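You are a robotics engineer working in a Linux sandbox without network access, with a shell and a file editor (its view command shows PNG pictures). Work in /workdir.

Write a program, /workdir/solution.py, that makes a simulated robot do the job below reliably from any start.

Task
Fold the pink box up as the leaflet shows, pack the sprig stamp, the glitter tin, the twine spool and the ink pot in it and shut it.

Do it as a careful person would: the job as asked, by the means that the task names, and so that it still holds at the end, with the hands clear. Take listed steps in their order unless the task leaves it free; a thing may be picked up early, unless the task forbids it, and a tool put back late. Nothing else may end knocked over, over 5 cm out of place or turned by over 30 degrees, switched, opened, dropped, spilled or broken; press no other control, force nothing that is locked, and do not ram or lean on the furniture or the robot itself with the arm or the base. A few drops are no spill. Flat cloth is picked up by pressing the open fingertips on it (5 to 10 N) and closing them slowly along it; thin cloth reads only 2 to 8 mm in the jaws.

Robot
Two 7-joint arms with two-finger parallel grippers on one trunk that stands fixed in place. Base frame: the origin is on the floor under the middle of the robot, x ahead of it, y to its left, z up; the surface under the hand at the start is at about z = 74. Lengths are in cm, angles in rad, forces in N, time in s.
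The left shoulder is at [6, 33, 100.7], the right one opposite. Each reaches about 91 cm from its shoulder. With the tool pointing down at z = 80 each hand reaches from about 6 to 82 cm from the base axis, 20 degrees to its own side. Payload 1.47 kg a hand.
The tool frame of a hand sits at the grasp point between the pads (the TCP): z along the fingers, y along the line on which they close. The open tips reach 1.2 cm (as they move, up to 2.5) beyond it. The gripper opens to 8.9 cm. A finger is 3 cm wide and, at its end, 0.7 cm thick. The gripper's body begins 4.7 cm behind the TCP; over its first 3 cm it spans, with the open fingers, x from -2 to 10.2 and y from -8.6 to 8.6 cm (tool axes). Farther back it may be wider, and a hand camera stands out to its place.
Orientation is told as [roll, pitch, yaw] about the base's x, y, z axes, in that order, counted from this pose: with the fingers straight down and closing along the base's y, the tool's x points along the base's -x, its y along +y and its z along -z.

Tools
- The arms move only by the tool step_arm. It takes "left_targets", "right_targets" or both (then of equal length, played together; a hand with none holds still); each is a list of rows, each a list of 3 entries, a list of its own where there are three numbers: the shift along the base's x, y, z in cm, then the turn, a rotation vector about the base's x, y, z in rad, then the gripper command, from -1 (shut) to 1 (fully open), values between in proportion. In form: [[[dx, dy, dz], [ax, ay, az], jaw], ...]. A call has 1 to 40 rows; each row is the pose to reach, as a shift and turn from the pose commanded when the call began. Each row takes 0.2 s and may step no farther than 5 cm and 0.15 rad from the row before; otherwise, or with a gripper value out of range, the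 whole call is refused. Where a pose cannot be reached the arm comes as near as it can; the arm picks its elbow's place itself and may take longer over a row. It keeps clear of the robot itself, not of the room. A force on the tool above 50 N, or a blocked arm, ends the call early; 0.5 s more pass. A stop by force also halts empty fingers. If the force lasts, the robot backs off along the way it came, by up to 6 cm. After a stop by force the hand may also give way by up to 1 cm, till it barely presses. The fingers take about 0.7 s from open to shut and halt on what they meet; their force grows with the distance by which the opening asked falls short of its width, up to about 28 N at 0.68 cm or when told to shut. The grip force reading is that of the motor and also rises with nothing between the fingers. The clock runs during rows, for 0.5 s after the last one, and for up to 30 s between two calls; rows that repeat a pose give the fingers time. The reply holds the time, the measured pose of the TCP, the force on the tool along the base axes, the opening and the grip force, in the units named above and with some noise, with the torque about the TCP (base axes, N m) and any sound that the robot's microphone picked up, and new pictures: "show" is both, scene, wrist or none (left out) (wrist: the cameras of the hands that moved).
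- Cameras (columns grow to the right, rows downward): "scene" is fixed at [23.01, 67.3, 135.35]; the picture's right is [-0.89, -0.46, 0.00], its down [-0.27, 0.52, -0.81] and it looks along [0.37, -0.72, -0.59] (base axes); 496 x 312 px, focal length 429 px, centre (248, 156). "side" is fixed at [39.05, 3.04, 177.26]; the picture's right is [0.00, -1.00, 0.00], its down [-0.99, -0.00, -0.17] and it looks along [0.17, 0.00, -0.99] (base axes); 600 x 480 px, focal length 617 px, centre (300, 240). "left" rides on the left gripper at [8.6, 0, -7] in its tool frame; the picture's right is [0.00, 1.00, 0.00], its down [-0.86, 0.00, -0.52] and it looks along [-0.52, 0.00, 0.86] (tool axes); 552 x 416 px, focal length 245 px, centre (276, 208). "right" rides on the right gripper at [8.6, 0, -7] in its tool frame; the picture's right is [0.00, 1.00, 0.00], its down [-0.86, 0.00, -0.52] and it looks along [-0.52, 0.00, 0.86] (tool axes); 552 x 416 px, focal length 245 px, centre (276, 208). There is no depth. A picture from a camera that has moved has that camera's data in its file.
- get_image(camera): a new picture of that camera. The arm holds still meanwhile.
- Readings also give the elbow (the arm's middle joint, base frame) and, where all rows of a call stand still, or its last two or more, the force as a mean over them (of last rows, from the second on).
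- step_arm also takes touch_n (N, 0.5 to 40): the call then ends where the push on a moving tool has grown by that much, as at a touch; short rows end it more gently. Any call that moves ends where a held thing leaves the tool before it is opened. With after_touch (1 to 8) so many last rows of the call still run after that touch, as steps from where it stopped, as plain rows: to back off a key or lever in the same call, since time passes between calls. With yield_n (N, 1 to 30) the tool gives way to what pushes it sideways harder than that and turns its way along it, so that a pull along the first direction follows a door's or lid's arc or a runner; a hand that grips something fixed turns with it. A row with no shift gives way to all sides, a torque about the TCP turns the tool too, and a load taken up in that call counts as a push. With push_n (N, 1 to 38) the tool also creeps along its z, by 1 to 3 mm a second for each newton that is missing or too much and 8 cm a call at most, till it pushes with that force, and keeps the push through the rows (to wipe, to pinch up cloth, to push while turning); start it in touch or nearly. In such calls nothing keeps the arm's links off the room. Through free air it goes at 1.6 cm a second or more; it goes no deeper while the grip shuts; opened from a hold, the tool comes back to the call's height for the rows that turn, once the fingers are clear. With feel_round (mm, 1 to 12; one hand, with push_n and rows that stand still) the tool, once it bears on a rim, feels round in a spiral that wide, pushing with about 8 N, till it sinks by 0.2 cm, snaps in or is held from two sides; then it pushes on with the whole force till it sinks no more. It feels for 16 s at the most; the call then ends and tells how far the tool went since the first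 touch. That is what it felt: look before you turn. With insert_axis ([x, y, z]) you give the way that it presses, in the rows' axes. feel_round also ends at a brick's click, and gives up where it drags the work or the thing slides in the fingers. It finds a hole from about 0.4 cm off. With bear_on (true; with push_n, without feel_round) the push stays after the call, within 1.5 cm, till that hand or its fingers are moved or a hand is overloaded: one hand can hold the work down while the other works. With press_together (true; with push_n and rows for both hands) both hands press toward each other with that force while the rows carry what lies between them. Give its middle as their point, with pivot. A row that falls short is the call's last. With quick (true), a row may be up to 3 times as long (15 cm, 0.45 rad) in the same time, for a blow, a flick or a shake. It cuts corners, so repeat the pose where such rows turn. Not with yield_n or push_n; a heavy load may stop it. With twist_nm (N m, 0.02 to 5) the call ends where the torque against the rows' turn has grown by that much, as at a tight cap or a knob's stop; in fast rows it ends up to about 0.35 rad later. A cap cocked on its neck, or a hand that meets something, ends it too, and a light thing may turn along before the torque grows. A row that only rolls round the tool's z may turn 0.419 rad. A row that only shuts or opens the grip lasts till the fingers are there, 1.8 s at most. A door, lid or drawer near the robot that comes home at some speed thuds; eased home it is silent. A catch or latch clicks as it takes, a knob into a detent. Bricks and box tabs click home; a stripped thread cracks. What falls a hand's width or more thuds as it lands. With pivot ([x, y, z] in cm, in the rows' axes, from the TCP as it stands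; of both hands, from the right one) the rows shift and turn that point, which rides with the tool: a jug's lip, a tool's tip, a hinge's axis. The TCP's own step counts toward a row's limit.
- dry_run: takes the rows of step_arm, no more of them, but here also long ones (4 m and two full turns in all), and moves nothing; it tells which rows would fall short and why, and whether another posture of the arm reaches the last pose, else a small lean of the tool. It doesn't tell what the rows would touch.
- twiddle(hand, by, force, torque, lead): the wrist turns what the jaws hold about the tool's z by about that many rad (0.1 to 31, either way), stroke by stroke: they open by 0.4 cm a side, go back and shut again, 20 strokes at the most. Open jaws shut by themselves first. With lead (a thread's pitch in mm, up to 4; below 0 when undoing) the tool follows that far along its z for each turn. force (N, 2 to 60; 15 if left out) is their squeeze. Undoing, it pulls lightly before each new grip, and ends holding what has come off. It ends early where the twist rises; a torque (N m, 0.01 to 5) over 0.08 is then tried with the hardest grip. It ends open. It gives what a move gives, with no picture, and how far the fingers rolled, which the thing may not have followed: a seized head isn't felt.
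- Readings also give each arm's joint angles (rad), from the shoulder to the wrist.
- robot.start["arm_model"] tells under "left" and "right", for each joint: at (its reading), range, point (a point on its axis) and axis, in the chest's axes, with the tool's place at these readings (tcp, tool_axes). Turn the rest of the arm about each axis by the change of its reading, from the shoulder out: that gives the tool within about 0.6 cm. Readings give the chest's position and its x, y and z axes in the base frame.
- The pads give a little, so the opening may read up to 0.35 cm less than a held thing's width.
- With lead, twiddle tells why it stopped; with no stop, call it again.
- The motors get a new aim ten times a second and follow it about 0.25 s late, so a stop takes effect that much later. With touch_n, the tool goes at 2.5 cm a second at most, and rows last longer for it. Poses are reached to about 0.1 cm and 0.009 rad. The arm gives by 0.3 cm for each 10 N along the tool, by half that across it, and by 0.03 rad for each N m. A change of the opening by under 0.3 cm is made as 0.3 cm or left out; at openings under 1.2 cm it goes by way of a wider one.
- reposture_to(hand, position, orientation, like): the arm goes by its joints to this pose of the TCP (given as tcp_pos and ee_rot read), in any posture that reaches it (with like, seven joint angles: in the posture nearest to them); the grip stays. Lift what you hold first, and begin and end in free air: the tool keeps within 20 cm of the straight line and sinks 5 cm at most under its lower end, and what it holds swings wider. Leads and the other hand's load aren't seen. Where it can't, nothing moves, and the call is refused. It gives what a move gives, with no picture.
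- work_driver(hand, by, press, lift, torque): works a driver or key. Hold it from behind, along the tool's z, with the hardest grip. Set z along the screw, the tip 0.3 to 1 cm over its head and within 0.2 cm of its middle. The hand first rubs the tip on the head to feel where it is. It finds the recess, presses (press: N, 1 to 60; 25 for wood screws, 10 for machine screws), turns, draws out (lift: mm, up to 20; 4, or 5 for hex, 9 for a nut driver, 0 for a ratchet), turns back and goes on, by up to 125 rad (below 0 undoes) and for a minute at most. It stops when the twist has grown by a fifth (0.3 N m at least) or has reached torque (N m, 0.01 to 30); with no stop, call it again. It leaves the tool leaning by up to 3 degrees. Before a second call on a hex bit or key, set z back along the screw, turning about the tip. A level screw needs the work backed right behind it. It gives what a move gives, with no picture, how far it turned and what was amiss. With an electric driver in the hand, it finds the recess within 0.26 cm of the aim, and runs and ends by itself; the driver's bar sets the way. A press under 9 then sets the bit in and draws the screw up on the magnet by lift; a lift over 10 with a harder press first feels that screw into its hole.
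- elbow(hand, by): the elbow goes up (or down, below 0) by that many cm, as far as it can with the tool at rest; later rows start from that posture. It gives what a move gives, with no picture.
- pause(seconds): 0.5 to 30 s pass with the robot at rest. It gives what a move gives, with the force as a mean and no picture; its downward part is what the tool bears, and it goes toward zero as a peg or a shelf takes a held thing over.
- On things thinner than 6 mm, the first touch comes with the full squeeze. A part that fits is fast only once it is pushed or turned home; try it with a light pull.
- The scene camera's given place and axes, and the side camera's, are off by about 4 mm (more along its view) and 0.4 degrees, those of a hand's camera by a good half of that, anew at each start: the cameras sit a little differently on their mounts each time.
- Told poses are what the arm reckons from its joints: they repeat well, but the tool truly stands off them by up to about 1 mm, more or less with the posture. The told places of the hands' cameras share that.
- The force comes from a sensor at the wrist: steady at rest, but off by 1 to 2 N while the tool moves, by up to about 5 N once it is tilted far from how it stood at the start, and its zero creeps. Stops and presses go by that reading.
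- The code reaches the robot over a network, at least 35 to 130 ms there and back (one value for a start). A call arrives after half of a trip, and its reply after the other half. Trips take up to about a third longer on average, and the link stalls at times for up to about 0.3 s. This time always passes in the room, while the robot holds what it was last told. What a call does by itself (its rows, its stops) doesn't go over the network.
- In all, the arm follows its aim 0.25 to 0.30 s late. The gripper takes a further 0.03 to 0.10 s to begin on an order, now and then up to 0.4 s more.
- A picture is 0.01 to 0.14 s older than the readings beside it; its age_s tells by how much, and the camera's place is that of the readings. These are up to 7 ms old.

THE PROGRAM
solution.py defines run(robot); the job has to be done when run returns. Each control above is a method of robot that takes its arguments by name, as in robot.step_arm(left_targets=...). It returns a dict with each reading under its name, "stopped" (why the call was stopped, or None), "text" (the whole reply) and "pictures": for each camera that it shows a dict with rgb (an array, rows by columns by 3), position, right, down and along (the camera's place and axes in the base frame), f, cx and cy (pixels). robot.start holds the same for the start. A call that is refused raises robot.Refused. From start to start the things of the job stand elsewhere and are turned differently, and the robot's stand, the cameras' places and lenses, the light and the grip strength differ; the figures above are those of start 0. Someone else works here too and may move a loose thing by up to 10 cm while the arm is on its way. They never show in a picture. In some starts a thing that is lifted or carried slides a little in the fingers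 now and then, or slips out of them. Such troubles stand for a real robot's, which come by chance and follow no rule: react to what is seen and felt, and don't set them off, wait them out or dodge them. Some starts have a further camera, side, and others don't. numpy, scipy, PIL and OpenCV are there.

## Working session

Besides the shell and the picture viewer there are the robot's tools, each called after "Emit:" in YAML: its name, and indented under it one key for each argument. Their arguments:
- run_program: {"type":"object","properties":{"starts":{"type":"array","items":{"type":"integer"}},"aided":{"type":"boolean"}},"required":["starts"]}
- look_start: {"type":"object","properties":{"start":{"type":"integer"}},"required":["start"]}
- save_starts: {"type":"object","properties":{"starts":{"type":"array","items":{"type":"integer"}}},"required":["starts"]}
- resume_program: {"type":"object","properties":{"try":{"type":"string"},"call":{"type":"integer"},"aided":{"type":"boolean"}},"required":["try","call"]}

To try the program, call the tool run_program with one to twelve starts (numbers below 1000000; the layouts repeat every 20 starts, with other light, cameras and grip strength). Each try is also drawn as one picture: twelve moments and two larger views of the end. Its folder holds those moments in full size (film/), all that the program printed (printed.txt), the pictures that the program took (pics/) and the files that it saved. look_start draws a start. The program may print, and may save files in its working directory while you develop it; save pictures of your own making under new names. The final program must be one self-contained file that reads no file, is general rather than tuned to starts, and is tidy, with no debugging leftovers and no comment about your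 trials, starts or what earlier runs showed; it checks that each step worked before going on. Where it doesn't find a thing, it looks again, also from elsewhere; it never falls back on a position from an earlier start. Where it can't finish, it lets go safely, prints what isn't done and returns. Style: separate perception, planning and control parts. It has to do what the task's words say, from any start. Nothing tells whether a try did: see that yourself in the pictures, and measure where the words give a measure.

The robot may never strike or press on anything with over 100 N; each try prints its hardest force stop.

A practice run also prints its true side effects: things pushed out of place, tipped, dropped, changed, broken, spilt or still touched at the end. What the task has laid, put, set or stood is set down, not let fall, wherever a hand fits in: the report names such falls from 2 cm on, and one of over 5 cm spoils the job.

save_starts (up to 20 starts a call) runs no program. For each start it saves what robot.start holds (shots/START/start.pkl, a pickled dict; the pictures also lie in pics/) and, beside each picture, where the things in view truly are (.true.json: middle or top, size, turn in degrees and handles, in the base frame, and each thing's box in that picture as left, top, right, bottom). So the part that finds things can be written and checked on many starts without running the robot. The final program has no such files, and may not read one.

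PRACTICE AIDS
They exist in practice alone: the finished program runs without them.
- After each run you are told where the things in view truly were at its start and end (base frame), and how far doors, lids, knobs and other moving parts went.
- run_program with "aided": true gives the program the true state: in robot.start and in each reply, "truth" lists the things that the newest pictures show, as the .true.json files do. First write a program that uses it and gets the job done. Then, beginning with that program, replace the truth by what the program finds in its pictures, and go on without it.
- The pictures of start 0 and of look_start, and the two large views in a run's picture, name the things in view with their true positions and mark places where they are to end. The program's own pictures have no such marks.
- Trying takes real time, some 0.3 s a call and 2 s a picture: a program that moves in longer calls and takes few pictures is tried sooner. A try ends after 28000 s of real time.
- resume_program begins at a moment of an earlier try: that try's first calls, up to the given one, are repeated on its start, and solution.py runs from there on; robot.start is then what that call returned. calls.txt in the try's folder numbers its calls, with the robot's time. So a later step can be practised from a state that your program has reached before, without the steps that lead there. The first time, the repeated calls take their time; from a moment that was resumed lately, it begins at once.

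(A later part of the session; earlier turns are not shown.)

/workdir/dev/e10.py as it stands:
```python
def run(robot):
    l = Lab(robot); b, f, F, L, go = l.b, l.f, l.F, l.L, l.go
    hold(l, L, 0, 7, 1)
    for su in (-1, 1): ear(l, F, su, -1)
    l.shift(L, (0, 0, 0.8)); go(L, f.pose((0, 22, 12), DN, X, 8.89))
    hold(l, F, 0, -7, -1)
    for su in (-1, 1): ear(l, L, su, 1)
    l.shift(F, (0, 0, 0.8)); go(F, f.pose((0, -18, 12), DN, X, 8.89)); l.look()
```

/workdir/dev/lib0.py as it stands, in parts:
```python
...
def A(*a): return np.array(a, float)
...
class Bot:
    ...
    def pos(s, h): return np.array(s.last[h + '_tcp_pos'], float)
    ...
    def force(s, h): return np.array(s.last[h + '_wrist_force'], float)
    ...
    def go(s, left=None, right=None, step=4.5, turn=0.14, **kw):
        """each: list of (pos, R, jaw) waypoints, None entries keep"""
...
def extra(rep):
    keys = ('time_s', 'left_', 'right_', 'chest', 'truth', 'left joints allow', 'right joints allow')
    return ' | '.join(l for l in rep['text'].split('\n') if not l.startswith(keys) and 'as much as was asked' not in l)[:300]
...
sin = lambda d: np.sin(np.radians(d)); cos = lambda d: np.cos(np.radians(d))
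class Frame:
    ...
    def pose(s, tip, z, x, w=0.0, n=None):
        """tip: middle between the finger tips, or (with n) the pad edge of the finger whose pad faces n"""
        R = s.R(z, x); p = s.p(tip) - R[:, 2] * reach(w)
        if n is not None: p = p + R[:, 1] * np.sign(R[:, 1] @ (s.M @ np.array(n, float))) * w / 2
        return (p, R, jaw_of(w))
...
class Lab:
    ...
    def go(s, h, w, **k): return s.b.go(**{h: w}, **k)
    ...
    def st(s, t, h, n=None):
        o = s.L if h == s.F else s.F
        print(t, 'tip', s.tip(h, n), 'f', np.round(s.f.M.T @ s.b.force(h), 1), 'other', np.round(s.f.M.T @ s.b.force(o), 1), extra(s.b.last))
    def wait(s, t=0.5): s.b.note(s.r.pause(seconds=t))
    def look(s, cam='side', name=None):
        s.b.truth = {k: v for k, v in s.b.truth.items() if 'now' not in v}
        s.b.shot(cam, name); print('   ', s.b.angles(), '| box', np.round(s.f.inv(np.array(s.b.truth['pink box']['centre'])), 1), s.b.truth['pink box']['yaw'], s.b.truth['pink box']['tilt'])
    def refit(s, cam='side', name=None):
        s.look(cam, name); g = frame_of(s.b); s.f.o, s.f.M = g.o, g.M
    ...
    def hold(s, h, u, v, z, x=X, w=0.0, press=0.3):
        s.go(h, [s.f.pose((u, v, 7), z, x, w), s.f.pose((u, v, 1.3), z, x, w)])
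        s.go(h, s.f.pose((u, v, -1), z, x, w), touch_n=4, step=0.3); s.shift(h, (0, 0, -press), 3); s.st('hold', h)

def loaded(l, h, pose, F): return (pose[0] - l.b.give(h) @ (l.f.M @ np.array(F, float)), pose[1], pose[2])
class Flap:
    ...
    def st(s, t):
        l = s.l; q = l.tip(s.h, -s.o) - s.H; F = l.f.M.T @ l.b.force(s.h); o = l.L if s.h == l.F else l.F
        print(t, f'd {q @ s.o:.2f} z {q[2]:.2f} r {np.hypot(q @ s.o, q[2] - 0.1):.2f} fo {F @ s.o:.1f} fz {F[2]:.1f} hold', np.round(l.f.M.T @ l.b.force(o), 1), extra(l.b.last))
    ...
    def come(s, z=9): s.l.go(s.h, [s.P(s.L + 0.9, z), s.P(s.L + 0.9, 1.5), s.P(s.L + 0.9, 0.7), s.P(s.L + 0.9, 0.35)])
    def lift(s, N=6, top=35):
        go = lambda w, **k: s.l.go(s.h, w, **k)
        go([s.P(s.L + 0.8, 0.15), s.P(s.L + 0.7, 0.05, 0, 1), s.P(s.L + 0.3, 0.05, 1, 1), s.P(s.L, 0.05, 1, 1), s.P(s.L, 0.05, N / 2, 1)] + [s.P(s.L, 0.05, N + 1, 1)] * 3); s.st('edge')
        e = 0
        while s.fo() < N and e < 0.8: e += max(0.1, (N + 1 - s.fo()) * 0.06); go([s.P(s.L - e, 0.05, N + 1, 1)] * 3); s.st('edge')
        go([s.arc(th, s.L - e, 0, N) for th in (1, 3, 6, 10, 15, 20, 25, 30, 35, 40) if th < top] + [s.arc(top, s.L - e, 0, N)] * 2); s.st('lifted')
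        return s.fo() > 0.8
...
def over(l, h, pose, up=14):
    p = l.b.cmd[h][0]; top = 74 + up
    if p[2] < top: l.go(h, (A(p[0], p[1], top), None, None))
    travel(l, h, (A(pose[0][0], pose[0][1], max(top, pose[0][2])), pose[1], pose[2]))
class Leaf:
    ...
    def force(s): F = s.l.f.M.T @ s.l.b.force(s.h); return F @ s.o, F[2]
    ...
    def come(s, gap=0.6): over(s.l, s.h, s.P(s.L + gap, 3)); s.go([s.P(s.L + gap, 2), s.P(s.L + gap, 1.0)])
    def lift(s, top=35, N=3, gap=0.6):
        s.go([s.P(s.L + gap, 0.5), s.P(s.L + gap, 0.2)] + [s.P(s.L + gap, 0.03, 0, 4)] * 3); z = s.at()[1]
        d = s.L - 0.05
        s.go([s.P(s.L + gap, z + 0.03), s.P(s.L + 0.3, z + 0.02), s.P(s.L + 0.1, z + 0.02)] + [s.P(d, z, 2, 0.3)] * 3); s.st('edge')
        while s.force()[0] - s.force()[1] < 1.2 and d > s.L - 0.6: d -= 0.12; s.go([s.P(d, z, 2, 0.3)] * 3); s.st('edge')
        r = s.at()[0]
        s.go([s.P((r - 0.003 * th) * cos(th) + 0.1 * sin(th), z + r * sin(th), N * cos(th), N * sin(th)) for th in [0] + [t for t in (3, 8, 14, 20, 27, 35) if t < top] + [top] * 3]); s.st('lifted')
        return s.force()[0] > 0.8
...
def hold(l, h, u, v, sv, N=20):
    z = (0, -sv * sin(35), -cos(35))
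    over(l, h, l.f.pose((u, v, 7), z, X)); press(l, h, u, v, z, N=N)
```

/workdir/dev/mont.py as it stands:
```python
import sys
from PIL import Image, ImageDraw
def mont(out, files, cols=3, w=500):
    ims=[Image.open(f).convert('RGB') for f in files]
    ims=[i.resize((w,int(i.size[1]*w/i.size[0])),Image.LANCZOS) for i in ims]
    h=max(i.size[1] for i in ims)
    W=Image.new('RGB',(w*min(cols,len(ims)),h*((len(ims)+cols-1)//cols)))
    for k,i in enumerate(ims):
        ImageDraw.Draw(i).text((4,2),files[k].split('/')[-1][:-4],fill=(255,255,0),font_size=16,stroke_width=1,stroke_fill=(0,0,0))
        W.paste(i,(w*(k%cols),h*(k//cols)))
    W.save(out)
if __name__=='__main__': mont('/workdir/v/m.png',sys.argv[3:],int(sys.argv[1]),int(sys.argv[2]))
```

Emit:
run_program:
  starts: [1]
  aided: true

```text
start 1: the program ran to its end; ended at 147 s after 56 calls; force stops 0; side effects: none; picture: runs/020_start1/film.png
truly, at the start (base frame, cm): pink box middle [50.2, 6.5, 74.1], turned 174.0 degrees; sprig stamp middle [46.7, -33.4, 75.1], turned 28.0 degrees; pink box inside top [50.2, 6.4, 74.3], turned 174.0 degrees; glitter tin middle [70.8, 35.1, 75.0], turned -50.0 degrees; twine spool middle [65.7, -11.8, 75.0], turned -30.0 degrees; ink pot middle [83.6, 27.0, 75.0], turned -155.0 degrees; pink box left lid wing middle [57.9, -15.0, 74.1], turned to 0.0 degrees (shut 90.0, open 0.0); pink box lid flap middle [47.1, -23.1, 74.1], turned to 0.0 degrees (shut 90.0, open 0.0); pink box lid middle [48.1, -13.7, 74.1], turned to 0.0 degrees (shut 90.0, open 0.0); pink box right front ear middle [40.5, 18.3, 74.1], turned to -0.0 degrees (shut 90.0, open 0.0); pink box inner wall middle [51.9, 22.0, 74.1], turned to 0.0 degrees (shut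 90.0, open 0.0); pink box left back ear middle [60.0, -4.9, 74.1], turned to 0.0 degrees (shut 90.0, open 0.0); pink box wall top middle [51.6, 19.5, 74.1], turned to -0.0 degrees (shut 90.0, open 0.0); pink box front wall middle [51.3, 16.9, 74.1], turned to -0.0 degrees (shut 90.0, open 0.0); pink box back wall middle [49.1, -3.8, 74.1], turned to -0.0 degrees (shut 90.0, open 0.0); pink box right lid wing middle [38.2, -12.9, 74.1], turned to 0.0 degrees (shut 90.0, open 0.0)
truly, at the end (base frame, cm): pink box middle [49.7, 6.1, 74.2], turned 175.0 degrees; sprig stamp middle [46.7, -33.4, 75.1], turned 28.0 degrees; pink box inside top [49.7, 5.9, 74.3], turned 175.0 degrees; glitter tin middle [70.8, 35.1, 75.0], turned -50.0 degrees; twine spool middle [65.7, -11.8, 75.0], turned -30.0 degrees; ink pot middle [83.6, 27.0, 75.0], turned -155.0 degrees; pink box left back ear middle [59.9, -2.6, 76.7], turned to 90.4 degrees (shut 90.0, open 0.0); pink box left side middle [60.6, 5.1, 74.2], turned to 0.0 degrees (shut 90.0, open 0.0); pink box inner wall middle [51.1, 21.6, 74.2], turned to 0.0 degrees (shut 90.0, open 0.0); pink box wall top middle [50.9, 19.1, 74.2], turned to 0.0 degrees (shut 90.0, open 0.0); pink box front wall middle [50.7, 16.5, 74.2], turned to 0.0 degrees (shut 90.0, open 0.0); pink box left front ear middle [61.3, 12.9, 77.0], turned to 90.5 degrees (shut 90.0, open 0.0); pink box back wall middle [48.8, -4.3, 74.2], turned to -0.0 degrees (shut 90.0, open 0.0); pink box right front ear middle [39.6, 14.8, 77.0], turned to 90.9 degrees (shut 90.0, open 0.0); pink box left lid wing middle [57.8, -15.3, 74.2], turned to 0.0 degrees (shut 90.0, open 0.0); pink box lid middle [47.9, -14.1, 74.1], turned to 0.0 degrees (shut 90.0, open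 0.0)
truly, parts that move: pink box left lid wing turns from 90 (shut) to 0 (open) degrees: 0 at the start, 0 to 0 on the way, 0 at the end; pink box lid flap turns from 90 (shut) to 0 (open) degrees: 0 at the start, 0 to 0 on the way, 0 at the end; pink box lid turns from 90 (shut) to 0 (open) degrees: 0 at the start, 0 to 0 on the way, 0 at the end; pink box right front ear turns from 90 (shut) to 0 (open) degrees: -0 at the start, -0 to 152.3 on the way, 90.9 at the end; pink box inner wall turns from 90 (shut) to 0 (open) degrees: 0 at the start, 0 to 0 on the way, 0 at the end; pink box left back ear turns from 90 (shut) to 0 (open) degrees: 0 at the start, 0 to 151.7 on the way, 90.4 at the end; pink box wall top turns from 90 (shut) to 0 (open) degrees: -0 at the start, -0 to -0 on the way, 0 at the end; pink box front wall turns from 90 (shut) to 0 (open) degrees: -0 at the start, -0 to -0 on the way, 0 at the end
hold tip [-0.03  7.08  0.4 ] f [-1.3  0.5 16.7] other [ 0.   0.2 -0.1] 
     | box [ 0.  -0.1  0.1] 174.0 0
edge d 5.75 z 0.05 fo 4.5 fz 0.9 other [-1.6  0.8 18.2] 
lifted d 4.69 z 3.30 fo 3.7 fz 1.7 other [-1.3  1.  18.3] 
fold d -4.16 z 2.44 fo 0.2 fz 0.6 other [-1.2  0.9 18.3] 
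     | box [-0.1  0.1  0.1] 174.0 0
edge d 5.84 z 0.08 fo 4.7 fz 0.4 other [-1.4  0.9 18.3] 
lifted d 4.75 z 3.38 fo 3.1 fz 1.4 other [-1.4  1.2 18.4] 
fold d -4.08 z 2.43 fo 0.5 fz 0.3 other [-1.3  1.1 18.2] 
hold tip [ 0.03 -6.98  0.44] f [-0.4  1.  17. ] other [-0.1 -0.1  0. ] 
    Lfront_ear=90 Rfront_ear=91 | box [-0.2  1.   0.2] 174.0 0
edge d 5.22 z 0.02 fo 2.5 fz 0.4 other [-0.5  1.  17.1] 
lifted d 4.21 z 2.97 fo 1.7 fz 0.5 other [-0.3  0.7 17.2] 
fold d -3.57 z 2.20 fo 0.6 fz 0.8 other [-0.4  0.5 17.4] 
    Lfront_ear=90 Rfront_ear=91 | box [-0.1 -0.   0.2] 174.0 0
edge d 5.20 z 0.03 fo 4.0 fz 3.1 other [-0.2  0.4 17.3] 
edge d 5.15 z 0.02 fo 3.8 fz 1.6 other [-0.4  0.1 17.5] 
lifted d 4.32 z 2.84 fo 3.1 fz 0.8 other [-0.5  0.3 17.5] 
fold d -3.69 z 2.20 fo 0.0 fz 0.9 other [-0.6 -0.1 17.6] 
    Lback_ear=90 Lfront_ear=90 Rfront_ear=91 | box [-0.2 -0.6  0.2] 175.0 0
```

```bash
cd /workdir; tail -3 runs/020_start1/calls.txt | cut -c1-200
cat >> dev/lib0.py <<'E'
def release(l, h, up=6):
    p = l.b.pos(h); l.go(h, [(p, None, None)] * 2 + [(p + A(0, 0, 0.5), None, None), (p + A(0, 0, up), None, None)])
def side_pose(l, h, su, th, e=3.2, d=4.35, w=8.89, lean=12, N=0):
    dd = A(su * cos(th), 0, sin(th)); ee = A(-su * sin(th), 0, cos(th))
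    tip = A(su * 8.65, -7.82, 0.15) + dd * d + ee * e
    p = l.f.pose(tip, (0, sin(lean), -cos(lean)), (0, 1, 0), w, (-su, 0, 0))
    return loaded(l, h, p, dd * N) if N else p
def both_pose(l, h, su, roll, z=4.5, N=0):
    """finger on side su rests on its back ear; the other is rolled up"""
    p = l.f.pose((su * 5.15 - su * 0.7 * cos(roll), 7.82, z + 0.7 * sin(roll)), (-su * sin(roll), 0, -cos(roll)), (0, 1, 0), 8.89, (-su, 0, 0))
    return loaded(l, h, p, (0, 0, N)) if N else p
def stm(l, t, h): print(t, 'tip', l.tip(h), 'f', np.round(l.f.M.T @ l.b.force(h), 1), 'm', l.f.M.T @ l.b.last[h + '_moment'], extra(l.b.last))
def side(l, su, N=8):
    F = l.F; E = lambda th, **k: side_pose(l, F, su, th, **k)
    over(l, F, E(0, d=5.1, e=7)); l.go(F, [E(0, d=5.1), E(0, d=4.6)])
    for ths in ((0, 5, 10, 20), (30, 40, 50), (60, 70, 80), (85, 90, 91)):
        l.go(F, [E(th, N=N * min(1, 0.2 + th / 60)) for th in ths + (ths[-1],) * 2]); l.st(f'side {ths[-1]}', F, (-su, 0, 0))
    l.look()
E
cat > dev/e11.py <<'E'
def run(robot):
    l = Lab(robot); b, f, F, L, go = l.b, l.f, l.F, l.L, l.go
    hold(l, L, 0, 6, 1, N=25); l.refit()
    side(l, -1)
    release(l, L, 8); l.look()
    over(l, L, both_pose(l, L, -1, 12, 7))
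    go(L, [both_pose(l, L, -1, 12, z) for z in (6, 5.2, 4.9, 4.7)] + [both_pose(l, L, -1, 12, 4.5, N) for N in (3, 8, 14, 20, 20, 20)]); stm(l, 'L on', L)
    release(l, F, 6); stm(l, 'F off', L); l.look()
    side(l, 1)
    go(L, [both_pose(l, L, -1, r, 4.5, 20) for r in (8, 5, 3, 2, 1, 0, 0, 0)]); stm(l, 'L level', L)
    release(l, F, 6); stm(l, 'F off', L); l.look(); l.look(L, 'L')
E
cat dev/lib0.py dev/e11.py > solution.py
```

```text
54 145.0 s step_arm
55 146.7 s step_arm
56 146.9 s get_image
```

Emit:
resume_program:
  try: "020_start1"
  call: 56
  aided: true

```text
start 1: the program ran to its end; ended at 200 s after 32 calls; force stops 0; side effects: kit box right back ear is still touched; picture: runs/021_start1/film.png
truly, at the start (base frame, cm): pink box middle [50.2, 6.5, 74.1], turned 174.0 degrees; sprig stamp middle [46.7, -33.4, 75.1], turned 28.0 degrees; pink box inside top [50.2, 6.4, 74.3], turned 174.0 degrees; glitter tin middle [70.8, 35.1, 75.0], turned -50.0 degrees; twine spool middle [65.7, -11.8, 75.0], turned -30.0 degrees; ink pot middle [83.6, 27.0, 75.0], turned -155.0 degrees; pink box left lid wing middle [57.9, -15.0, 74.1], turned to 0.0 degrees (shut 90.0, open 0.0); pink box lid flap middle [47.1, -23.1, 74.1], turned to 0.0 degrees (shut 90.0, open 0.0); pink box lid middle [48.1, -13.7, 74.1], turned to 0.0 degrees (shut 90.0, open 0.0); pink box right front ear middle [40.5, 18.3, 74.1], turned to -0.0 degrees (shut 90.0, open 0.0); pink box inner wall middle [51.9, 22.0, 74.1], turned to 0.0 degrees (shut 90.0, open 0.0); pink box left back ear middle [60.0, -4.9, 74.1], turned to 0.0 degrees (shut 90.0, open 0.0); pink box wall top middle [51.6, 19.5, 74.1], turned to -0.0 degrees (shut 90.0, open 0.0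); pink box front wall middle [51.3, 16.9, 74.1], turned to -0.0 degrees (shut 90.0, open 0.0); pink box back wall middle [49.1, -3.8, 74.1], turned to -0.0 degrees (shut 90.0, open 0.0); pink box right lid wing middle [38.2, -12.9, 74.1], turned to 0.0 degrees (shut 90.0, open 0.0)
truly, at the end (base frame, cm): pink box middle [46.9, 8.5, 74.3], turned -167.0 degrees; sprig stamp middle [46.7, -33.4, 75.1], turned 28.0 degrees; pink box inside top [46.9, 8.4, 74.4], turned -167.0 degrees; glitter tin middle [70.8, 35.1, 75.0], turned -50.0 degrees; twine spool middle [65.7, -11.8, 75.0], turned -30.0 degrees; ink pot middle [83.6, 27.0, 75.0], turned -155.0 degrees; pink box back wall middle [49.2, -1.6, 74.1], turned to 1.0 degrees (shut 90.0, open 0.0); pink box right back ear middle [42.8, -1.3, 76.3], turned to 70.4 degrees (shut 90.0, open 0.0); pink box left front ear middle [55.7, 18.5, 77.3], turned to 90.6 degrees (shut 90.0, open 0.0); pink box lid middle [51.5, -11.3, 74.1], turned to -0.0 degrees (shut 90.0, open 0.0); pink box left back ear middle [59.2, 3.4, 76.7], turned to 90.2 degrees (shut 90.0, open 0.0); pink box left side middle [57.5, 11.0, 74.3], turned to 1.0 degrees (shut 90.0, open 0.0); pink box right side middle [38.5, 6.6, 76.6], turned to 92.0 degrees (shut 90.0, open 0.0); pink box front wall middle [44.5, 18.7, 74.5], turned to 0.0 degrees (shut 90.0, open 0.0); pink box right lid wing middle [41.9, -13.8, 74.2], turned to 0.0 degrees (shut 90.0, open 0.0); pink box right front ear middle [39.5, 14.8, 76.6], turned to 89.8 degrees (shut 90.0, open 0.0)
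truly, parts that move: pink box left lid wing turns from 90 (shut) to 0 (open) degrees: 0 at the start, 0 to 0 on the way, 0 at the end; pink box lid flap turns from 90 (shut) to 0 (open) degrees: 0 at the start, 0 to 0 on the way, 0 at the end; pink box lid turns from 90 (shut) to 0 (open) degrees: 0 at the start, 0 to 0 on the way, -0 at the end; pink box right front ear turns from 90 (shut) to 0 (open) degrees: -0 at the start, -0 to 152.3 on the way, 89.8 at the end; pink box inner wall turns from 90 (shut) to 0 (open) degrees: 0 at the start, 0 to 0 on the way, 0 at the end; pink box left back ear turns from 90 (shut) to 0 (open) degrees: 0 at the start, 0 to 151.7 on the way, 90.2 at the end; pink box wall top turns from 90 (shut) to 0 (open) degrees: -0 at the start, -0 to -0 on the way, 0 at the end; pink box front wall turns from 90 (shut) to 0 (open) degrees: -0 at the start, -0 to -0 on the way, 0 at the end
hold tip [-0.11  6.    0.44] f [-0.4 -1.9 21.8] other [ 0.3 -0.2  0.1] 
    Rback_ear=90 Lback_ear=90 | box [0.1 0.  0.1] 175.0 0
side 20 tip [-11.73  -7.94   4.54] f [-3.7 -0.2 -1.1] other [-0.2 -1.6 21.9] 
side 50 tip [-8.95 -7.92  5.53] f [-3.6 -0.4  3.8] other [-0.  -1.4 21.8] 
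side 80 tip [-6.23 -7.88  5.03] f [-0.7 -0.2  5.3] other [ 0.2 -1.5 22. ] 
side 91 tip [-5.47 -7.87  4.32] f [-0.3 -0.1  4.3] other [ 0.2 -1.3 22.1] 
    Rfront_ear=90 Rback_ear=90 Lback_ear=90 Rside=89 Lfront_ear=90 | box [0.1 0.  0.1] 174.0 0
    Rfront_ear=90 Rback_ear=90 Rside=90 Lfront_ear=90 Lback_ear=90 | box [0.1 0.  0.1] 174.0 0
L on tip [-0.56  8.07  4.47] f [ 0.5 -0.5  4.5] m [ 0.02 -0.2  -0.05] 
F off tip [-0.56  8.1   4.47] f [ 0.2 -0.1  5.3] m [ 0.02 -0.23 -0.02] 
    Rback_ear=87 Rfront_ear=90 Rside=92 Lback_ear=90 Lfront_ear=90 | box [0.1 0.  0.1] 174.0 0
side 20 tip [11.26 -7.83  4.35] f [ 0.5 -0.5 -0.1] other [-0.2 -0.4  5.4] 
side 50 tip [ 8.48 -7.87  4.96] f [ 0.8 -0.9  0.1] other [-0.6 -0.   6.1] 
side 80 tip [ 5.91 -7.88  4.41] f [ 0.5 -0.5  0. ] other [-0.4  0.3  6.1] 
side 91 tip [ 5.2  -7.97  3.99] f [ 0.2 -0.5  0. ] other [-0.4  0.3  6.3] 
    Rback_ear=70 Lfront_ear=91 Lside=1 Rfront_ear=90 Lback_ear=90 Rside=92 | box [-3.1 -2.1  0.2] -167.0 0
L level tip [-0.56  8.16  3.4 ] f [ 0.1 -0.4  4.6] m [-0.04 -0.18  0.  ] 
F off tip [-0.55  8.17  3.4 ] f [ 0.2 -0.   4.9] m [-0.02 -0.19  0.02] 
    back_wall=1 Rback_ear=70 Lfront_ear=91 Lback_ear=90 Lside=1 Rside=92 Rfront_ear=90 | box [-3.1 -2.1  0.3] -167.0 1
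    back_wall=1 Rback_ear=70 Lfront_ear=91 Lback_ear=90 Lside=1 Rside=92 Rfront_ear=90 | box [-3.1 -2.1  0.3] -167.0 1
```

```bash
cd /workdir; ls runs/021_start1 runs/021_start1/pics runs/021_start1/film; cat runs/021_start1/calls.txt | tail -34 | tr '\n' ';'; python3 dev/mont.py 2 700 runs/021_start1/L.png runs/021_start1/film/*0[5-7]*.png
```

```text
runs/021_start1:
L.pkl
L.png
calls.txt
film
film.png
log.jsonl
pics
printed.txt
solution.py

runs/021_start1/film:
00_0s.png
01_11s.png
02_25s.png
03_50s.png
04_68s.png
05_79s.png
06_89s.png
07_110s.png
08_124s.png
09_159s.png
10_179s.png
11_200s.png

runs/021_start1/pics:
075_side.json
075_side.png
081_side.json
081_side.png
091_side.json
091_side.png
093_side.json
093_side.png
099_side.json
099_side.png
108_side.json
108_side.png
111_side.json
111_side.png
112_right.json
112_right.png
55 146.7 s step_arm;56 146.9 s get_image;57 147.9 s step_arm;58 149.4 s step_arm;59 152.2 s step_arm;60 154.3 s step_arm;61 154.4 s get_image;62 155.3 s step_arm;63 158.6 s step_arm;64 160.3 s step_arm;65 162.2 s step_arm;66 163.9 s step_arm;67 165.6 s step_arm;68 167.3 s step_arm;69 167.5 s get_image;70 169.3 s step_arm;71 169.4 s get_image;72 170.5 s step_arm;73 179.2 s step_arm;74 182.1 s step_arm;75 183.9 s step_arm;76 184.0 s get_image;77 184.9 s step_arm;78 186.4 s step_arm;79 187.9 s step_arm;80 189.8 s step_arm;81 191.5 s step_arm;82 193.2 s step_arm;83 194.9 s step_arm;84 195.1 s get_image;85 197.4 s step_arm;86 199.1 s step_arm;87 199.3 s get_image;88 199.4 s get_image;
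```

View /workdir/v/m.png

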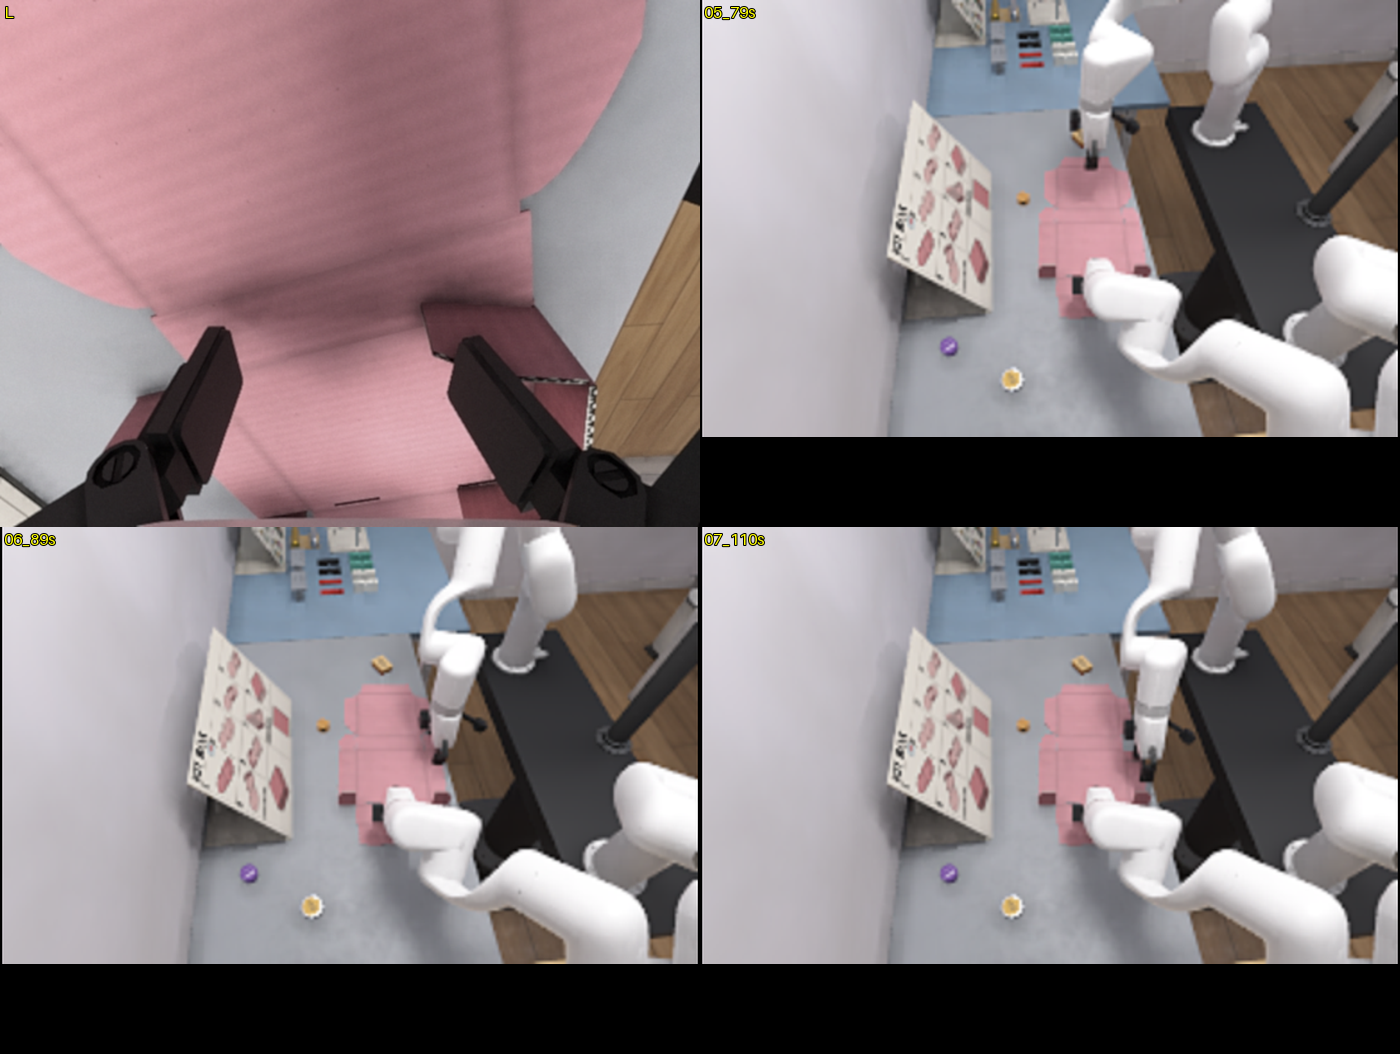

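```bash
cd /workdir
cat >> dev/lib0.py <<'E'
def raise_side(l, su, start=0, e=3.2, N=5):
    F = l.F; E = lambda th, **k: side_pose(l, F, su, th, **{'e': e, **k})
    if start == 0: over(l, F, E(0, d=5.1, e=7)); l.go(F, [E(0, d=5.1), E(0, d=4.6)])
    else: over(l, F, E(start, d=6.5)); l.go(F, [E(start, d=6.0), E(start, d=5.0)])
    l.go(F, [E(th, N=N * min(1, 0.2 + (th - start) / 40), d=4.25) for th in [start, start + 4] + list(range(start + 10, 90, 10)) + [90, 91, 91, 91]]); l.st('side', F, (-su, 0, 0))
def leave_side(l, su, e=3.2):
    E = lambda th, **k: side_pose(l, l.F, su, th, **{'e': e, **k})
    l.go(l.F, [E(th) for th in (85, 75, 65, 55, 48)] + [E(48, d=5.5), E(60, d=8)])
def chain(a, b, c, r=4.17):
    D = lambda t: A(-cos(t), sin(t))
    return A(-8.15, 0.15) + 4.5 * D(a) + 0.68 * D(a + b) + r * D(a + b + c)
def roll_pose(l, v, z, w=4.3, F=(0, 0), pad=False):
    """the inner finger's outer (or pad side) bottom edge at v, z"""
    p = l.f.pose((0, v - w / 2 - (0 if pad else 0.7), z), DN, X, w)
    return loaded(l, l.F, p, (0, F[0], F[1]))
E
cat > dev/e12.py <<'E'
def run(robot):
    l = Lab(robot); b, f, F, L, go = l.b, l.f, l.F, l.L, l.go
    hold(l, L, 0, 6, 1, N=25); l.refit()
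    raise_side(l, 1); l.wait(8); leave_side(l, 1); l.refit()
    raise_side(l, -1); l.look()
    release(l, L, 8); l.refit()
    over(l, L, both_pose(l, L, -1, 12, 7))
    go(L, [both_pose(l, L, -1, 12, z) for z in (6, 5, 4.4, 4.0, 3.8)] + [both_pose(l, L, -1, 12, 3.6, N) for N in (3, 6, 6, 6)]); stm(l, 'L on', L)
    for z in (3.4, 3.2): go(L, [both_pose(l, L, -1, 12, z, 10)] * 3); stm(l, 'L on', L)
    release(l, F, 6); stm(l, 'F off', L); l.look()
    raise_side(l, 1, 52, 4.7, 3); l.look()
    go(L, [both_pose(l, L, -1, r, 3.2, N) for r, N in ((8, 10), (5, 10), (3, 10), (2, 12), (1, 15), (0, 20), (0, 20), (0, 20))]); stm(l, 'L level', L)
    release(l, F, 6); stm(l, 'F off', L); l.look(); l.look(L, 'L')
    over(l, F, roll_pose(l, -18.3, 4))
E
cat dev/lib0.py dev/e12.py > solution.py
```

```text
(no output)
```

Emit:
resume_program:
  try: "020_start1"
  call: 56
  aided: true

```text
start 1: the program ran to its end; ended at 218 s after 37 calls; force stops 0; side effects: kit box right back ear is still touched; kit box left back ear is still touched; picture: runs/022_start1/film.png
truly, at the start (base frame, cm): pink box middle [50.2, 6.5, 74.1], turned 174.0 degrees; sprig stamp middle [46.7, -33.4, 75.1], turned 28.0 degrees; pink box inside top [50.2, 6.4, 74.3], turned 174.0 degrees; glitter tin middle [70.8, 35.1, 75.0], turned -50.0 degrees; twine spool middle [65.7, -11.8, 75.0], turned -30.0 degrees; ink pot middle [83.6, 27.0, 75.0], turned -155.0 degrees; pink box left lid wing middle [57.9, -15.0, 74.1], turned to 0.0 degrees (shut 90.0, open 0.0); pink box lid flap middle [47.1, -23.1, 74.1], turned to 0.0 degrees (shut 90.0, open 0.0); pink box lid middle [48.1, -13.7, 74.1], turned to 0.0 degrees (shut 90.0, open 0.0); pink box right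 front ear middle [40.5, 18.3, 74.1], turned to -0.0 degrees (shut 90.0, open 0.0); pink box inner wall middle [51.9, 22.0, 74.1], turned to 0.0 degrees (shut 90.0, open 0.0); pink box left back ear middle [60.0, -4.9, 74.1], turned to 0.0 degrees (shut 90.0, open 0.0); pink box wall top middle [51.6, 19.5, 74.1], turned to -0.0 degrees (shut 90.0, open 0.0); pink box front wall middle [51.3, 16.9, 74.1], turned to -0.0 degrees (shut 90.0, open 0.0); pink box back wall middle [49.1, -3.8, 74.1], turned to -0.0 degrees (shut 90.0, open 0.0); pink box right lid wing middle [38.2, -12.9, 74.1], turned to 0.0 degrees (shut 90.0, open 0.0)
truly, at the end (base frame, cm): pink box middle [50.0, 6.1, 74.1], turned 174.0 degrees; sprig stamp middle [46.7, -33.4, 75.1], turned 28.0 degrees; pink box inside top [50.0, 5.9, 74.3], turned 174.0 degrees; glitter tin middle [70.8, 35.1, 75.0], turned -50.0 degrees; twine spool middle [65.7, -11.8, 75.0], turned -30.0 degrees; ink pot middle [83.6, 27.0, 75.0], turned -155.0 degrees; pink box back wall middle [49.0, -4.3, 74.1], turned to 0.0 degrees (shut 90.0, open 0.0); pink box right back ear middle [43.3, -1.1, 76.3], turned to 91.3 degrees (shut 90.0, open 0.0); pink box left back ear middle [55.3, -2.3, 76.3], turned to 90.1 degrees (shut 90.0, open 0.0); pink box right side middle [41.5, 6.9, 76.4], turned to 92.1 degrees (shut 90.0, open 0.0); pink box left side middle [58.6, 5.2, 76.4], turned to 92.0 degrees (shut 90.0, open 0.0); pink box lid middle [48.1, -14.2, 74.2], turned to -0.0 degrees (shut 90.0, open 0.0); pink box inner wall middle [51.5, 21.6, 74.2], turned to 0.0 degrees (shut 90.0, open 0.0); pink box wall top middle [51.3, 19.0, 74.2], turned to 0.0 degrees (shut 90.0, open 0.0); pink box right front ear middle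 [45.1, 14.3, 76.3], turned to 92.4 degrees (shut 90.0, open 0.0); pink box right lid wing middle [38.2, -13.5, 74.2], turned to 0.0 degrees (shut 90.0, open 0.0)
truly, parts that move: pink box left lid wing turns from 90 (shut) to 0 (open) degrees: 0 at the start, 0 to 0 on the way, 0 at the end; pink box lid flap turns from 90 (shut) to 0 (open) degrees: 0 at the start, 0 to 0 on the way, 0 at the end; pink box lid turns from 90 (shut) to 0 (open) degrees: 0 at the start, 0 to 0 on the way, -0 at the end; pink box right front ear turns from 90 (shut) to 0 (open) degrees: -0 at the start, -0 to 92.5 on the way, 92.4 at the end; pink box inner wall turns from 90 (shut) to 0 (open) degrees: 0 at the start, 0 to 0 on the way, 0 at the end; pink box left back ear turns from 90 (shut) to 0 (open) degrees: 0 at the start, 0 to 90.4 on the way, 90.1 at the end; pink box wall top turns from 90 (shut) to 0 (open) degrees: -0 at the start, -0 to -0 on the way, 0 at the end; pink box front wall turns from 90 (shut) to 0 (open) degrees: -0 at the start, -0 to -0 on the way, 0 at the end
hold tip [-0.11  6.    0.44] f [-0.4 -1.9 21.8] other [ 0.3 -0.2  0.1] 
    Rback_ear=90 Lback_ear=90 | box [0.1 0.  0.1] 175.0 0
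side tip [ 5.41 -7.87  4.23] f [1.1 0.1 5.2] other [-0.5 -1.  22. ] 
    Lfront_ear=91 Lback_ear=90 Rback_ear=90 Lside=53 | box [-0.1  0.   0.1] 175.0 0
side tip [-5.29 -7.79  4.35] f [-0.2 -0.6  4.1] other [ 0.3 -1.  22. ] 
    Rfront_ear=92 Rback_ear=90 Lback_ear=90 Lfront_ear=91 Rside=89 Lside=53 | box [0.2 0.1 0.1] 174.0 0
    Rfront_ear=92 Lfront_ear=91 Rback_ear=90 Lback_ear=90 Rside=90 Lside=53 | box [0.2 0.1 0.1] 174.0 0
L on tip [-0.32  7.82  4.53] f [0.  0.  5.5] m [-0.   -0.32  0.01] 
L on tip [-0.45  7.78  4.43] f [-2.1  0.9 11.6] m [ 0.01 -0.6   0.07] 
L on tip [-0.51  7.74  4.36] f [-3.   2.3 14.6] m [-0.04 -0.79  0.17] 
F off tip [-0.53  7.73  4.34] f [-3.2  1.8 14.3] m [-0.03 -0.72  0.14] 
    Lback_ear=90 Rfront_ear=92 Rside=92 Lfront_ear=91 Lside=53 | box [-0.  -0.1  0.1] 174.0 0
side tip [ 3.93 -7.82  4.38] f [0.7 0.3 5. ] other [-2.7  1.1 13.6] 
    Rfront_ear=92 Lfront_ear=91 Lback_ear=90 Rside=92 Lside=86 | box [ 0.1 -0.1  0.1] 174.0 0
L level tip [-0.47  7.68  3.41] f [-4.7  0.2 24.8] m [-0.06 -0.8   0.04] 
F off tip [-0.46  7.69  3.39] f [-4.5  0.2 24.8] m [-0.04 -0.82  0.02] 
    Lback_ear=90 Rfront_ear=92 Lfront_ear=91 Rside=92 Lside=92 | box [ 0.1 -0.1  0.1] 174.0 0
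    Rback_ear=91 Lback_ear=90 Rfront_ear=92 Lfront_ear=91 Rside=92 Lside=92 | box [ 0.1 -0.1  0.1] 174.0 0
```

```bash
cd /workdir
cat > dev/e13.py <<'E'
def run(robot):
    l = Lab(robot); b, f, F, L, go = l.b, l.f, l.F, l.L, l.go
    l.refit(F)
    P = lambda *a, **k: roll_pose(l, *a, **k)
    def st(t):
        q = l.tip(F); w = b.last[F + '_opening']
        print(t, 'v %.2f z %.2f w %.2f' % (q[1] + w / 2 + 0.7, q[2], w), 'f', np.round(f.M.T @ b.force(F), 1), 'grip', b.last[F + '_grasp_force'], 'L', np.round(f.M.T @ b.force(L), 1), extra(b.last))
    go(F, [P(-18.4, z) for z in (2, 1, 0.5, 0.2)] + [P(-18.4, 0, F=(0, 4))] * 3); st('table'); z = l.tip(F)[2]
    v = -17.5
    go(F, [P(-18.3, z + 0.04), P(-17.9, z + 0.03), P(-17.7, z + 0.03)] + [P(v, z + 0.02, F=(-2, 0))] * 3); st('edge')
    r = -8.15 - (l.tip(F)[1] + 2.85)
    k = lambda th: r * (1 - 0.05 * (th / 40) ** 2)
    go(F, [P(-8.15 - k(th) * cos(th), z + k(th) * sin(th), F=(-3 * cos(th), 3 * sin(th))) for th in (0, 2, 5, 10, 15, 20, 26, 33, 40, 40, 40)]); st('lifted'); l.look(F, 'a')
    go(F, [P(-16.2, 5), P(-17.8, 3.5), P(-18.3, 2), P(-18.3, 0.4)]); l.look(F)
    def way(a, bb, c):
        t = a + bb + c
        if t <= 90: e = chain(a, bb, c); return P(e[0] - 0.15 * sin(t), max(0.4, e[1] - 0.8))
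        e = chain(a, bb, c, 3.35); return P(e[0] - 0.15 * sin(t), e[1] - 0.15 * cos(t))
    for seg in (((5, 2, 2), (12, 5, 5), (20, 9, 8), (30, 13, 12), (40, 17, 15)), ((50, 22, 19), (60, 26, 22), (70, 31, 27)), ((80, 37, 32), (87, 42, 37), (91, 47, 42))):
        go(F, [way(*s) for s in seg + seg[-1:] * 2]); st(str(seg[-1])); l.look(F, 'b%d' % seg[-1][0])
    def down(bb, c):
        t = 91 + bb + c; e = chain(91, bb, c, 2.65); v = e[0] - 0.15 * sin(t)
        return P(v, e[1] - 0.15 * cos(t), w=v + 8.3, pad=True)
    for seg in (((52, 47), (58, 53), (64, 58)), ((70, 63), (76, 69)), ((82, 75), (86, 81)), ((89, 90),)):
        go(F, [down(*s) for s in seg + seg[-1:] * 3]); st(str(seg[-1])); l.look(F, 'c%d' % seg[-1][0])
E
cat dev/lib0.py dev/e13.py > solution.py
```

```text
(no output)
```

Emit:
resume_program:
  try: "022_start1"
  call: 93
  aided: true

```text
start 1: the program ran to its end; ended at 242 s after 21 calls; force stops 0; side effects: kit box right back ear is still touched; kit box left back ear is still touched; picture: runs/023_start1/film.png
truly, at the start (base frame, cm): pink box middle [50.2, 6.5, 74.1], turned 174.0 degrees; sprig stamp middle [46.7, -33.4, 75.1], turned 28.0 degrees; pink box inside top [50.2, 6.4, 74.3], turned 174.0 degrees; glitter tin middle [70.8, 35.1, 75.0], turned -50.0 degrees; twine spool middle [65.7, -11.8, 75.0], turned -30.0 degrees; ink pot middle [83.6, 27.0, 75.0], turned -155.0 degrees; pink box left lid wing middle [57.9, -15.0, 74.1], turned to 0.0 degrees (shut 90.0, open 0.0); pink box lid flap middle [47.1, -23.1, 74.1], turned to 0.0 degrees (shut 90.0, open 0.0); pink box lid middle [48.1, -13.7, 74.1], turned to 0.0 degrees (shut 90.0, open 0.0); pink box right front ear middle [40.5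, 18.3, 74.1], turned to -0.0 degrees (shut 90.0, open 0.0); pink box inner wall middle [51.9, 22.0, 74.1], turned to 0.0 degrees (shut 90.0, open 0.0); pink box left back ear middle [60.0, -4.9, 74.1], turned to 0.0 degrees (shut 90.0, open 0.0); pink box wall top middle [51.6, 19.5, 74.1], turned to -0.0 degrees (shut 90.0, open 0.0); pink box front wall middle [51.3, 16.9, 74.1], turned to -0.0 degrees (shut 90.0, open 0.0); pink box back wall middle [49.1, -3.8, 74.1], turned to -0.0 degrees (shut 90.0, open 0.0); pink box right lid wing middle [38.2, -12.9, 74.1], turned to 0.0 degrees (shut 90.0, open 0.0)
truly, at the end (base frame, cm): pink box middle [50.2, 6.1, 74.1], turned 175.0 degrees; sprig stamp middle [46.7, -33.4, 75.1], turned 28.0 degrees; pink box inside top [50.2, 5.9, 74.3], turned 175.0 degrees; glitter tin middle [70.8, 35.1, 75.0], turned -50.0 degrees; twine spool middle [65.7, -11.8, 75.0], turned -30.0 degrees; ink pot middle [83.6, 27.0, 75.0], turned -155.0 degrees; pink box front wall middle [51.2, 16.5, 74.2], turned to -0.0 degrees (shut 90.0, open 0.0); pink box back wall middle [49.2, -4.3, 74.1], turned to 0.0 degrees (shut 90.0, open 0.0); pink box right back ear middle [43.5, -1.1, 76.3], turned to 91.2 degrees (shut 90.0, open 0.0); pink box right front ear middle [45.3, 14.3, 76.3], turned to 92.4 degrees (shut 90.0, open 0.0); pink box left front ear middle [56.6, 13.3, 76.3], turned to 90.7 degrees (shut 90.0, open 0.0); pink box wall top middle [51.5, 19.0, 74.2], turned to -0.0 degrees (shut 90.0, open 0.0); pink box left back ear middle [55.5, -2.3, 76.3], turned to 89.7 degrees (shut 90.0, open 0.0); pink box inner wall middle [51.7, 21.6, 74.2], turned to -0.0 degrees (shut 90.0, open 0.0); pink box right side middle [41.7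, 6.9, 76.4], turned to 92.1 degrees (shut 90.0, open 0.0); pink box left side middle [58.7, 5.3, 76.4], turned to 92.0 degrees (shut 90.0, open 0.0)
truly, parts that move: pink box left lid wing turns from 90 (shut) to 0 (open) degrees: 0 at the start, 0 to 0 on the way, 0 at the end; pink box lid flap turns from 90 (shut) to 0 (open) degrees: 0 at the start, 0 to 0 on the way, 0 at the end; pink box lid turns from 90 (shut) to 0 (open) degrees: 0 at the start, 0 to 0 on the way, -0 at the end; pink box right front ear turns from 90 (shut) to 0 (open) degrees: -0 at the start, -0 to 92.5 on the way, 92.4 at the end; pink box inner wall turns from 90 (shut) to 0 (open) degrees: 0 at the start, 0 to 0 on the way, -0 at the end; pink box left back ear turns from 90 (shut) to 0 (open) degrees: 0 at the start, 0 to 90.4 on the way, 89.7 at the end; pink box wall top turns from 90 (shut) to 0 (open) degrees: -0 at the start, -0 to -0 on the way, -0 at the end; pink box front wall turns from 90 (shut) to 0 (open) degrees: -0 at the start, -0 to -0 on the way, -0 at the end
    Rback_ear=91 Lback_ear=90 Rside=92 Lside=92 Rfront_ear=92 | box [-0.  -0.   0.1] 174.0 0
table v -18.43 z 0.04 w 4.31 f [-1.2 -0.5  5. ] grip 0.0 L [-4.1 -0.  24.2] 
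edge v -17.42 z 0.21 w 4.31 f [-0.5 -1.3  2.6] grip 0.0 L [-3.8 -0.  24.4] 
lifted v -14.80 z 5.68 w 4.28 f [ 0.2 -0.3  0.1] grip 0.0 L [-4.2  0.3 24.2] 
    Rback_ear=91 Lback_ear=90 Rside=92 Lside=92 Rfront_ear=92 Lfront_ear=91 | box [ 0.1 -0.   0.1] 174.0 0
    Rback_ear=91 Lback_ear=90 Rside=92 Lside=92 Lfront_ear=91 | box [ 0.1 -0.   0.1] 174.0 0
(40, 17, 15) v -13.48 z 6.83 w 4.28 f [ 0.1 -0.6  0.1] grip 0.0 L [-3.5 -0.1 24.2] 
    Rback_ear=91 Lback_ear=90 Rside=92 Lside=92 Rfront_ear=92 Lfront_ear=91 | box [ 0.1 -0.   0.1] 174.0 0
(70, 31, 27) v -7.72 z 7.86 w 4.28 f [ 0.3 -0.6  0.1] grip 0.1 L [-3.5 -0.2 23.7] 
    Rback_ear=91 Lback_ear=90 Rfront_ear=92 Lfront_ear=91 Rside=92 Lside=92 | box [ 0.1 -0.   0.1] 174.0 0
(91, 47, 42) v -4.33 z 5.30 w 4.28 f [ 0.4 -0.4  0.4] grip 0.0 L [-3.3  0.  24.1] 
    Rback_ear=91 Lback_ear=90 Rfront_ear=92 Lfront_ear=91 Rside=92 Lside=92 | box [ 0.2 -0.   0.1] 174.0 0
(64, 58) v -4.55 z 3.68 w 3.04 f [ 0.2 -0.4  0.3] grip 0.0 L [-3.1 -0.2 23.8] 
    Rback_ear=91 Rfront_ear=92 Lback_ear=90 Lfront_ear=91 Rside=92 Lside=92 | box [ 0.2 -0.   0.1] 174.0 0
(76, 69) v -5.19 z 2.75 w 2.53 f [ 0.2 -0.6  0.1] grip 0.0 L [-3.3 -0.1 23.7] 
    Rback_ear=91 Rfront_ear=92 Lfront_ear=91 Lback_ear=90 Rside=92 Lside=92 | box [ 0.2 -0.   0.1] 174.0 0
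(86, 81) v -6.09 z 2.16 w 1.60 f [ 0.3 -0.5  0.3] grip 0.0 L [-3.1  0.  23.9] 
    Rback_ear=91 Rfront_ear=92 Lfront_ear=91 Lback_ear=90 Rside=92 Lside=92 | box [ 0.2 -0.   0.1] 175.0 0
(89, 90) v -6.61 z 2.02 w 1.12 f [ 0.2 -0.7  0.2] grip 0.1 L [-3.  -0.1 23.7] 
    Rback_ear=91 Rfront_ear=92 Lfront_ear=91 Lback_ear=90 Rside=92 Lside=92 | box [ 0.2 -0.   0.1] 175.0 0
```

```bash
cd /workdir
python3 - <<'E'
s = open('dev/e13.py').read()
a = s.index("    go(F, [P(-18.4, z)"); b = s.index("    def way(")
s = s[:a] + """    s = Leaf(l, F, (0, -8.15), (0, -1), 9.35, X)
    s.come(); ok = s.lift(42); l.look(F, 'a')
    if not ok: return
    go(F, [s.P(s.L - 1, 5.5), s.P(s.L + 0.8, 4), s.P(s.L + 1.5, 6), P(-18.5, 6), P(-18.5, 6), P(-18.5, 6), P(-18.5, 3), P(-18.3, 1.2), P(-18.3, 0.5)]); l.look(F)
""" + s[b:]
open('dev/e13.py', 'w').write(s)
E
cat dev/lib0.py dev/e13.py > solution.py
```

```text
(no output)
```

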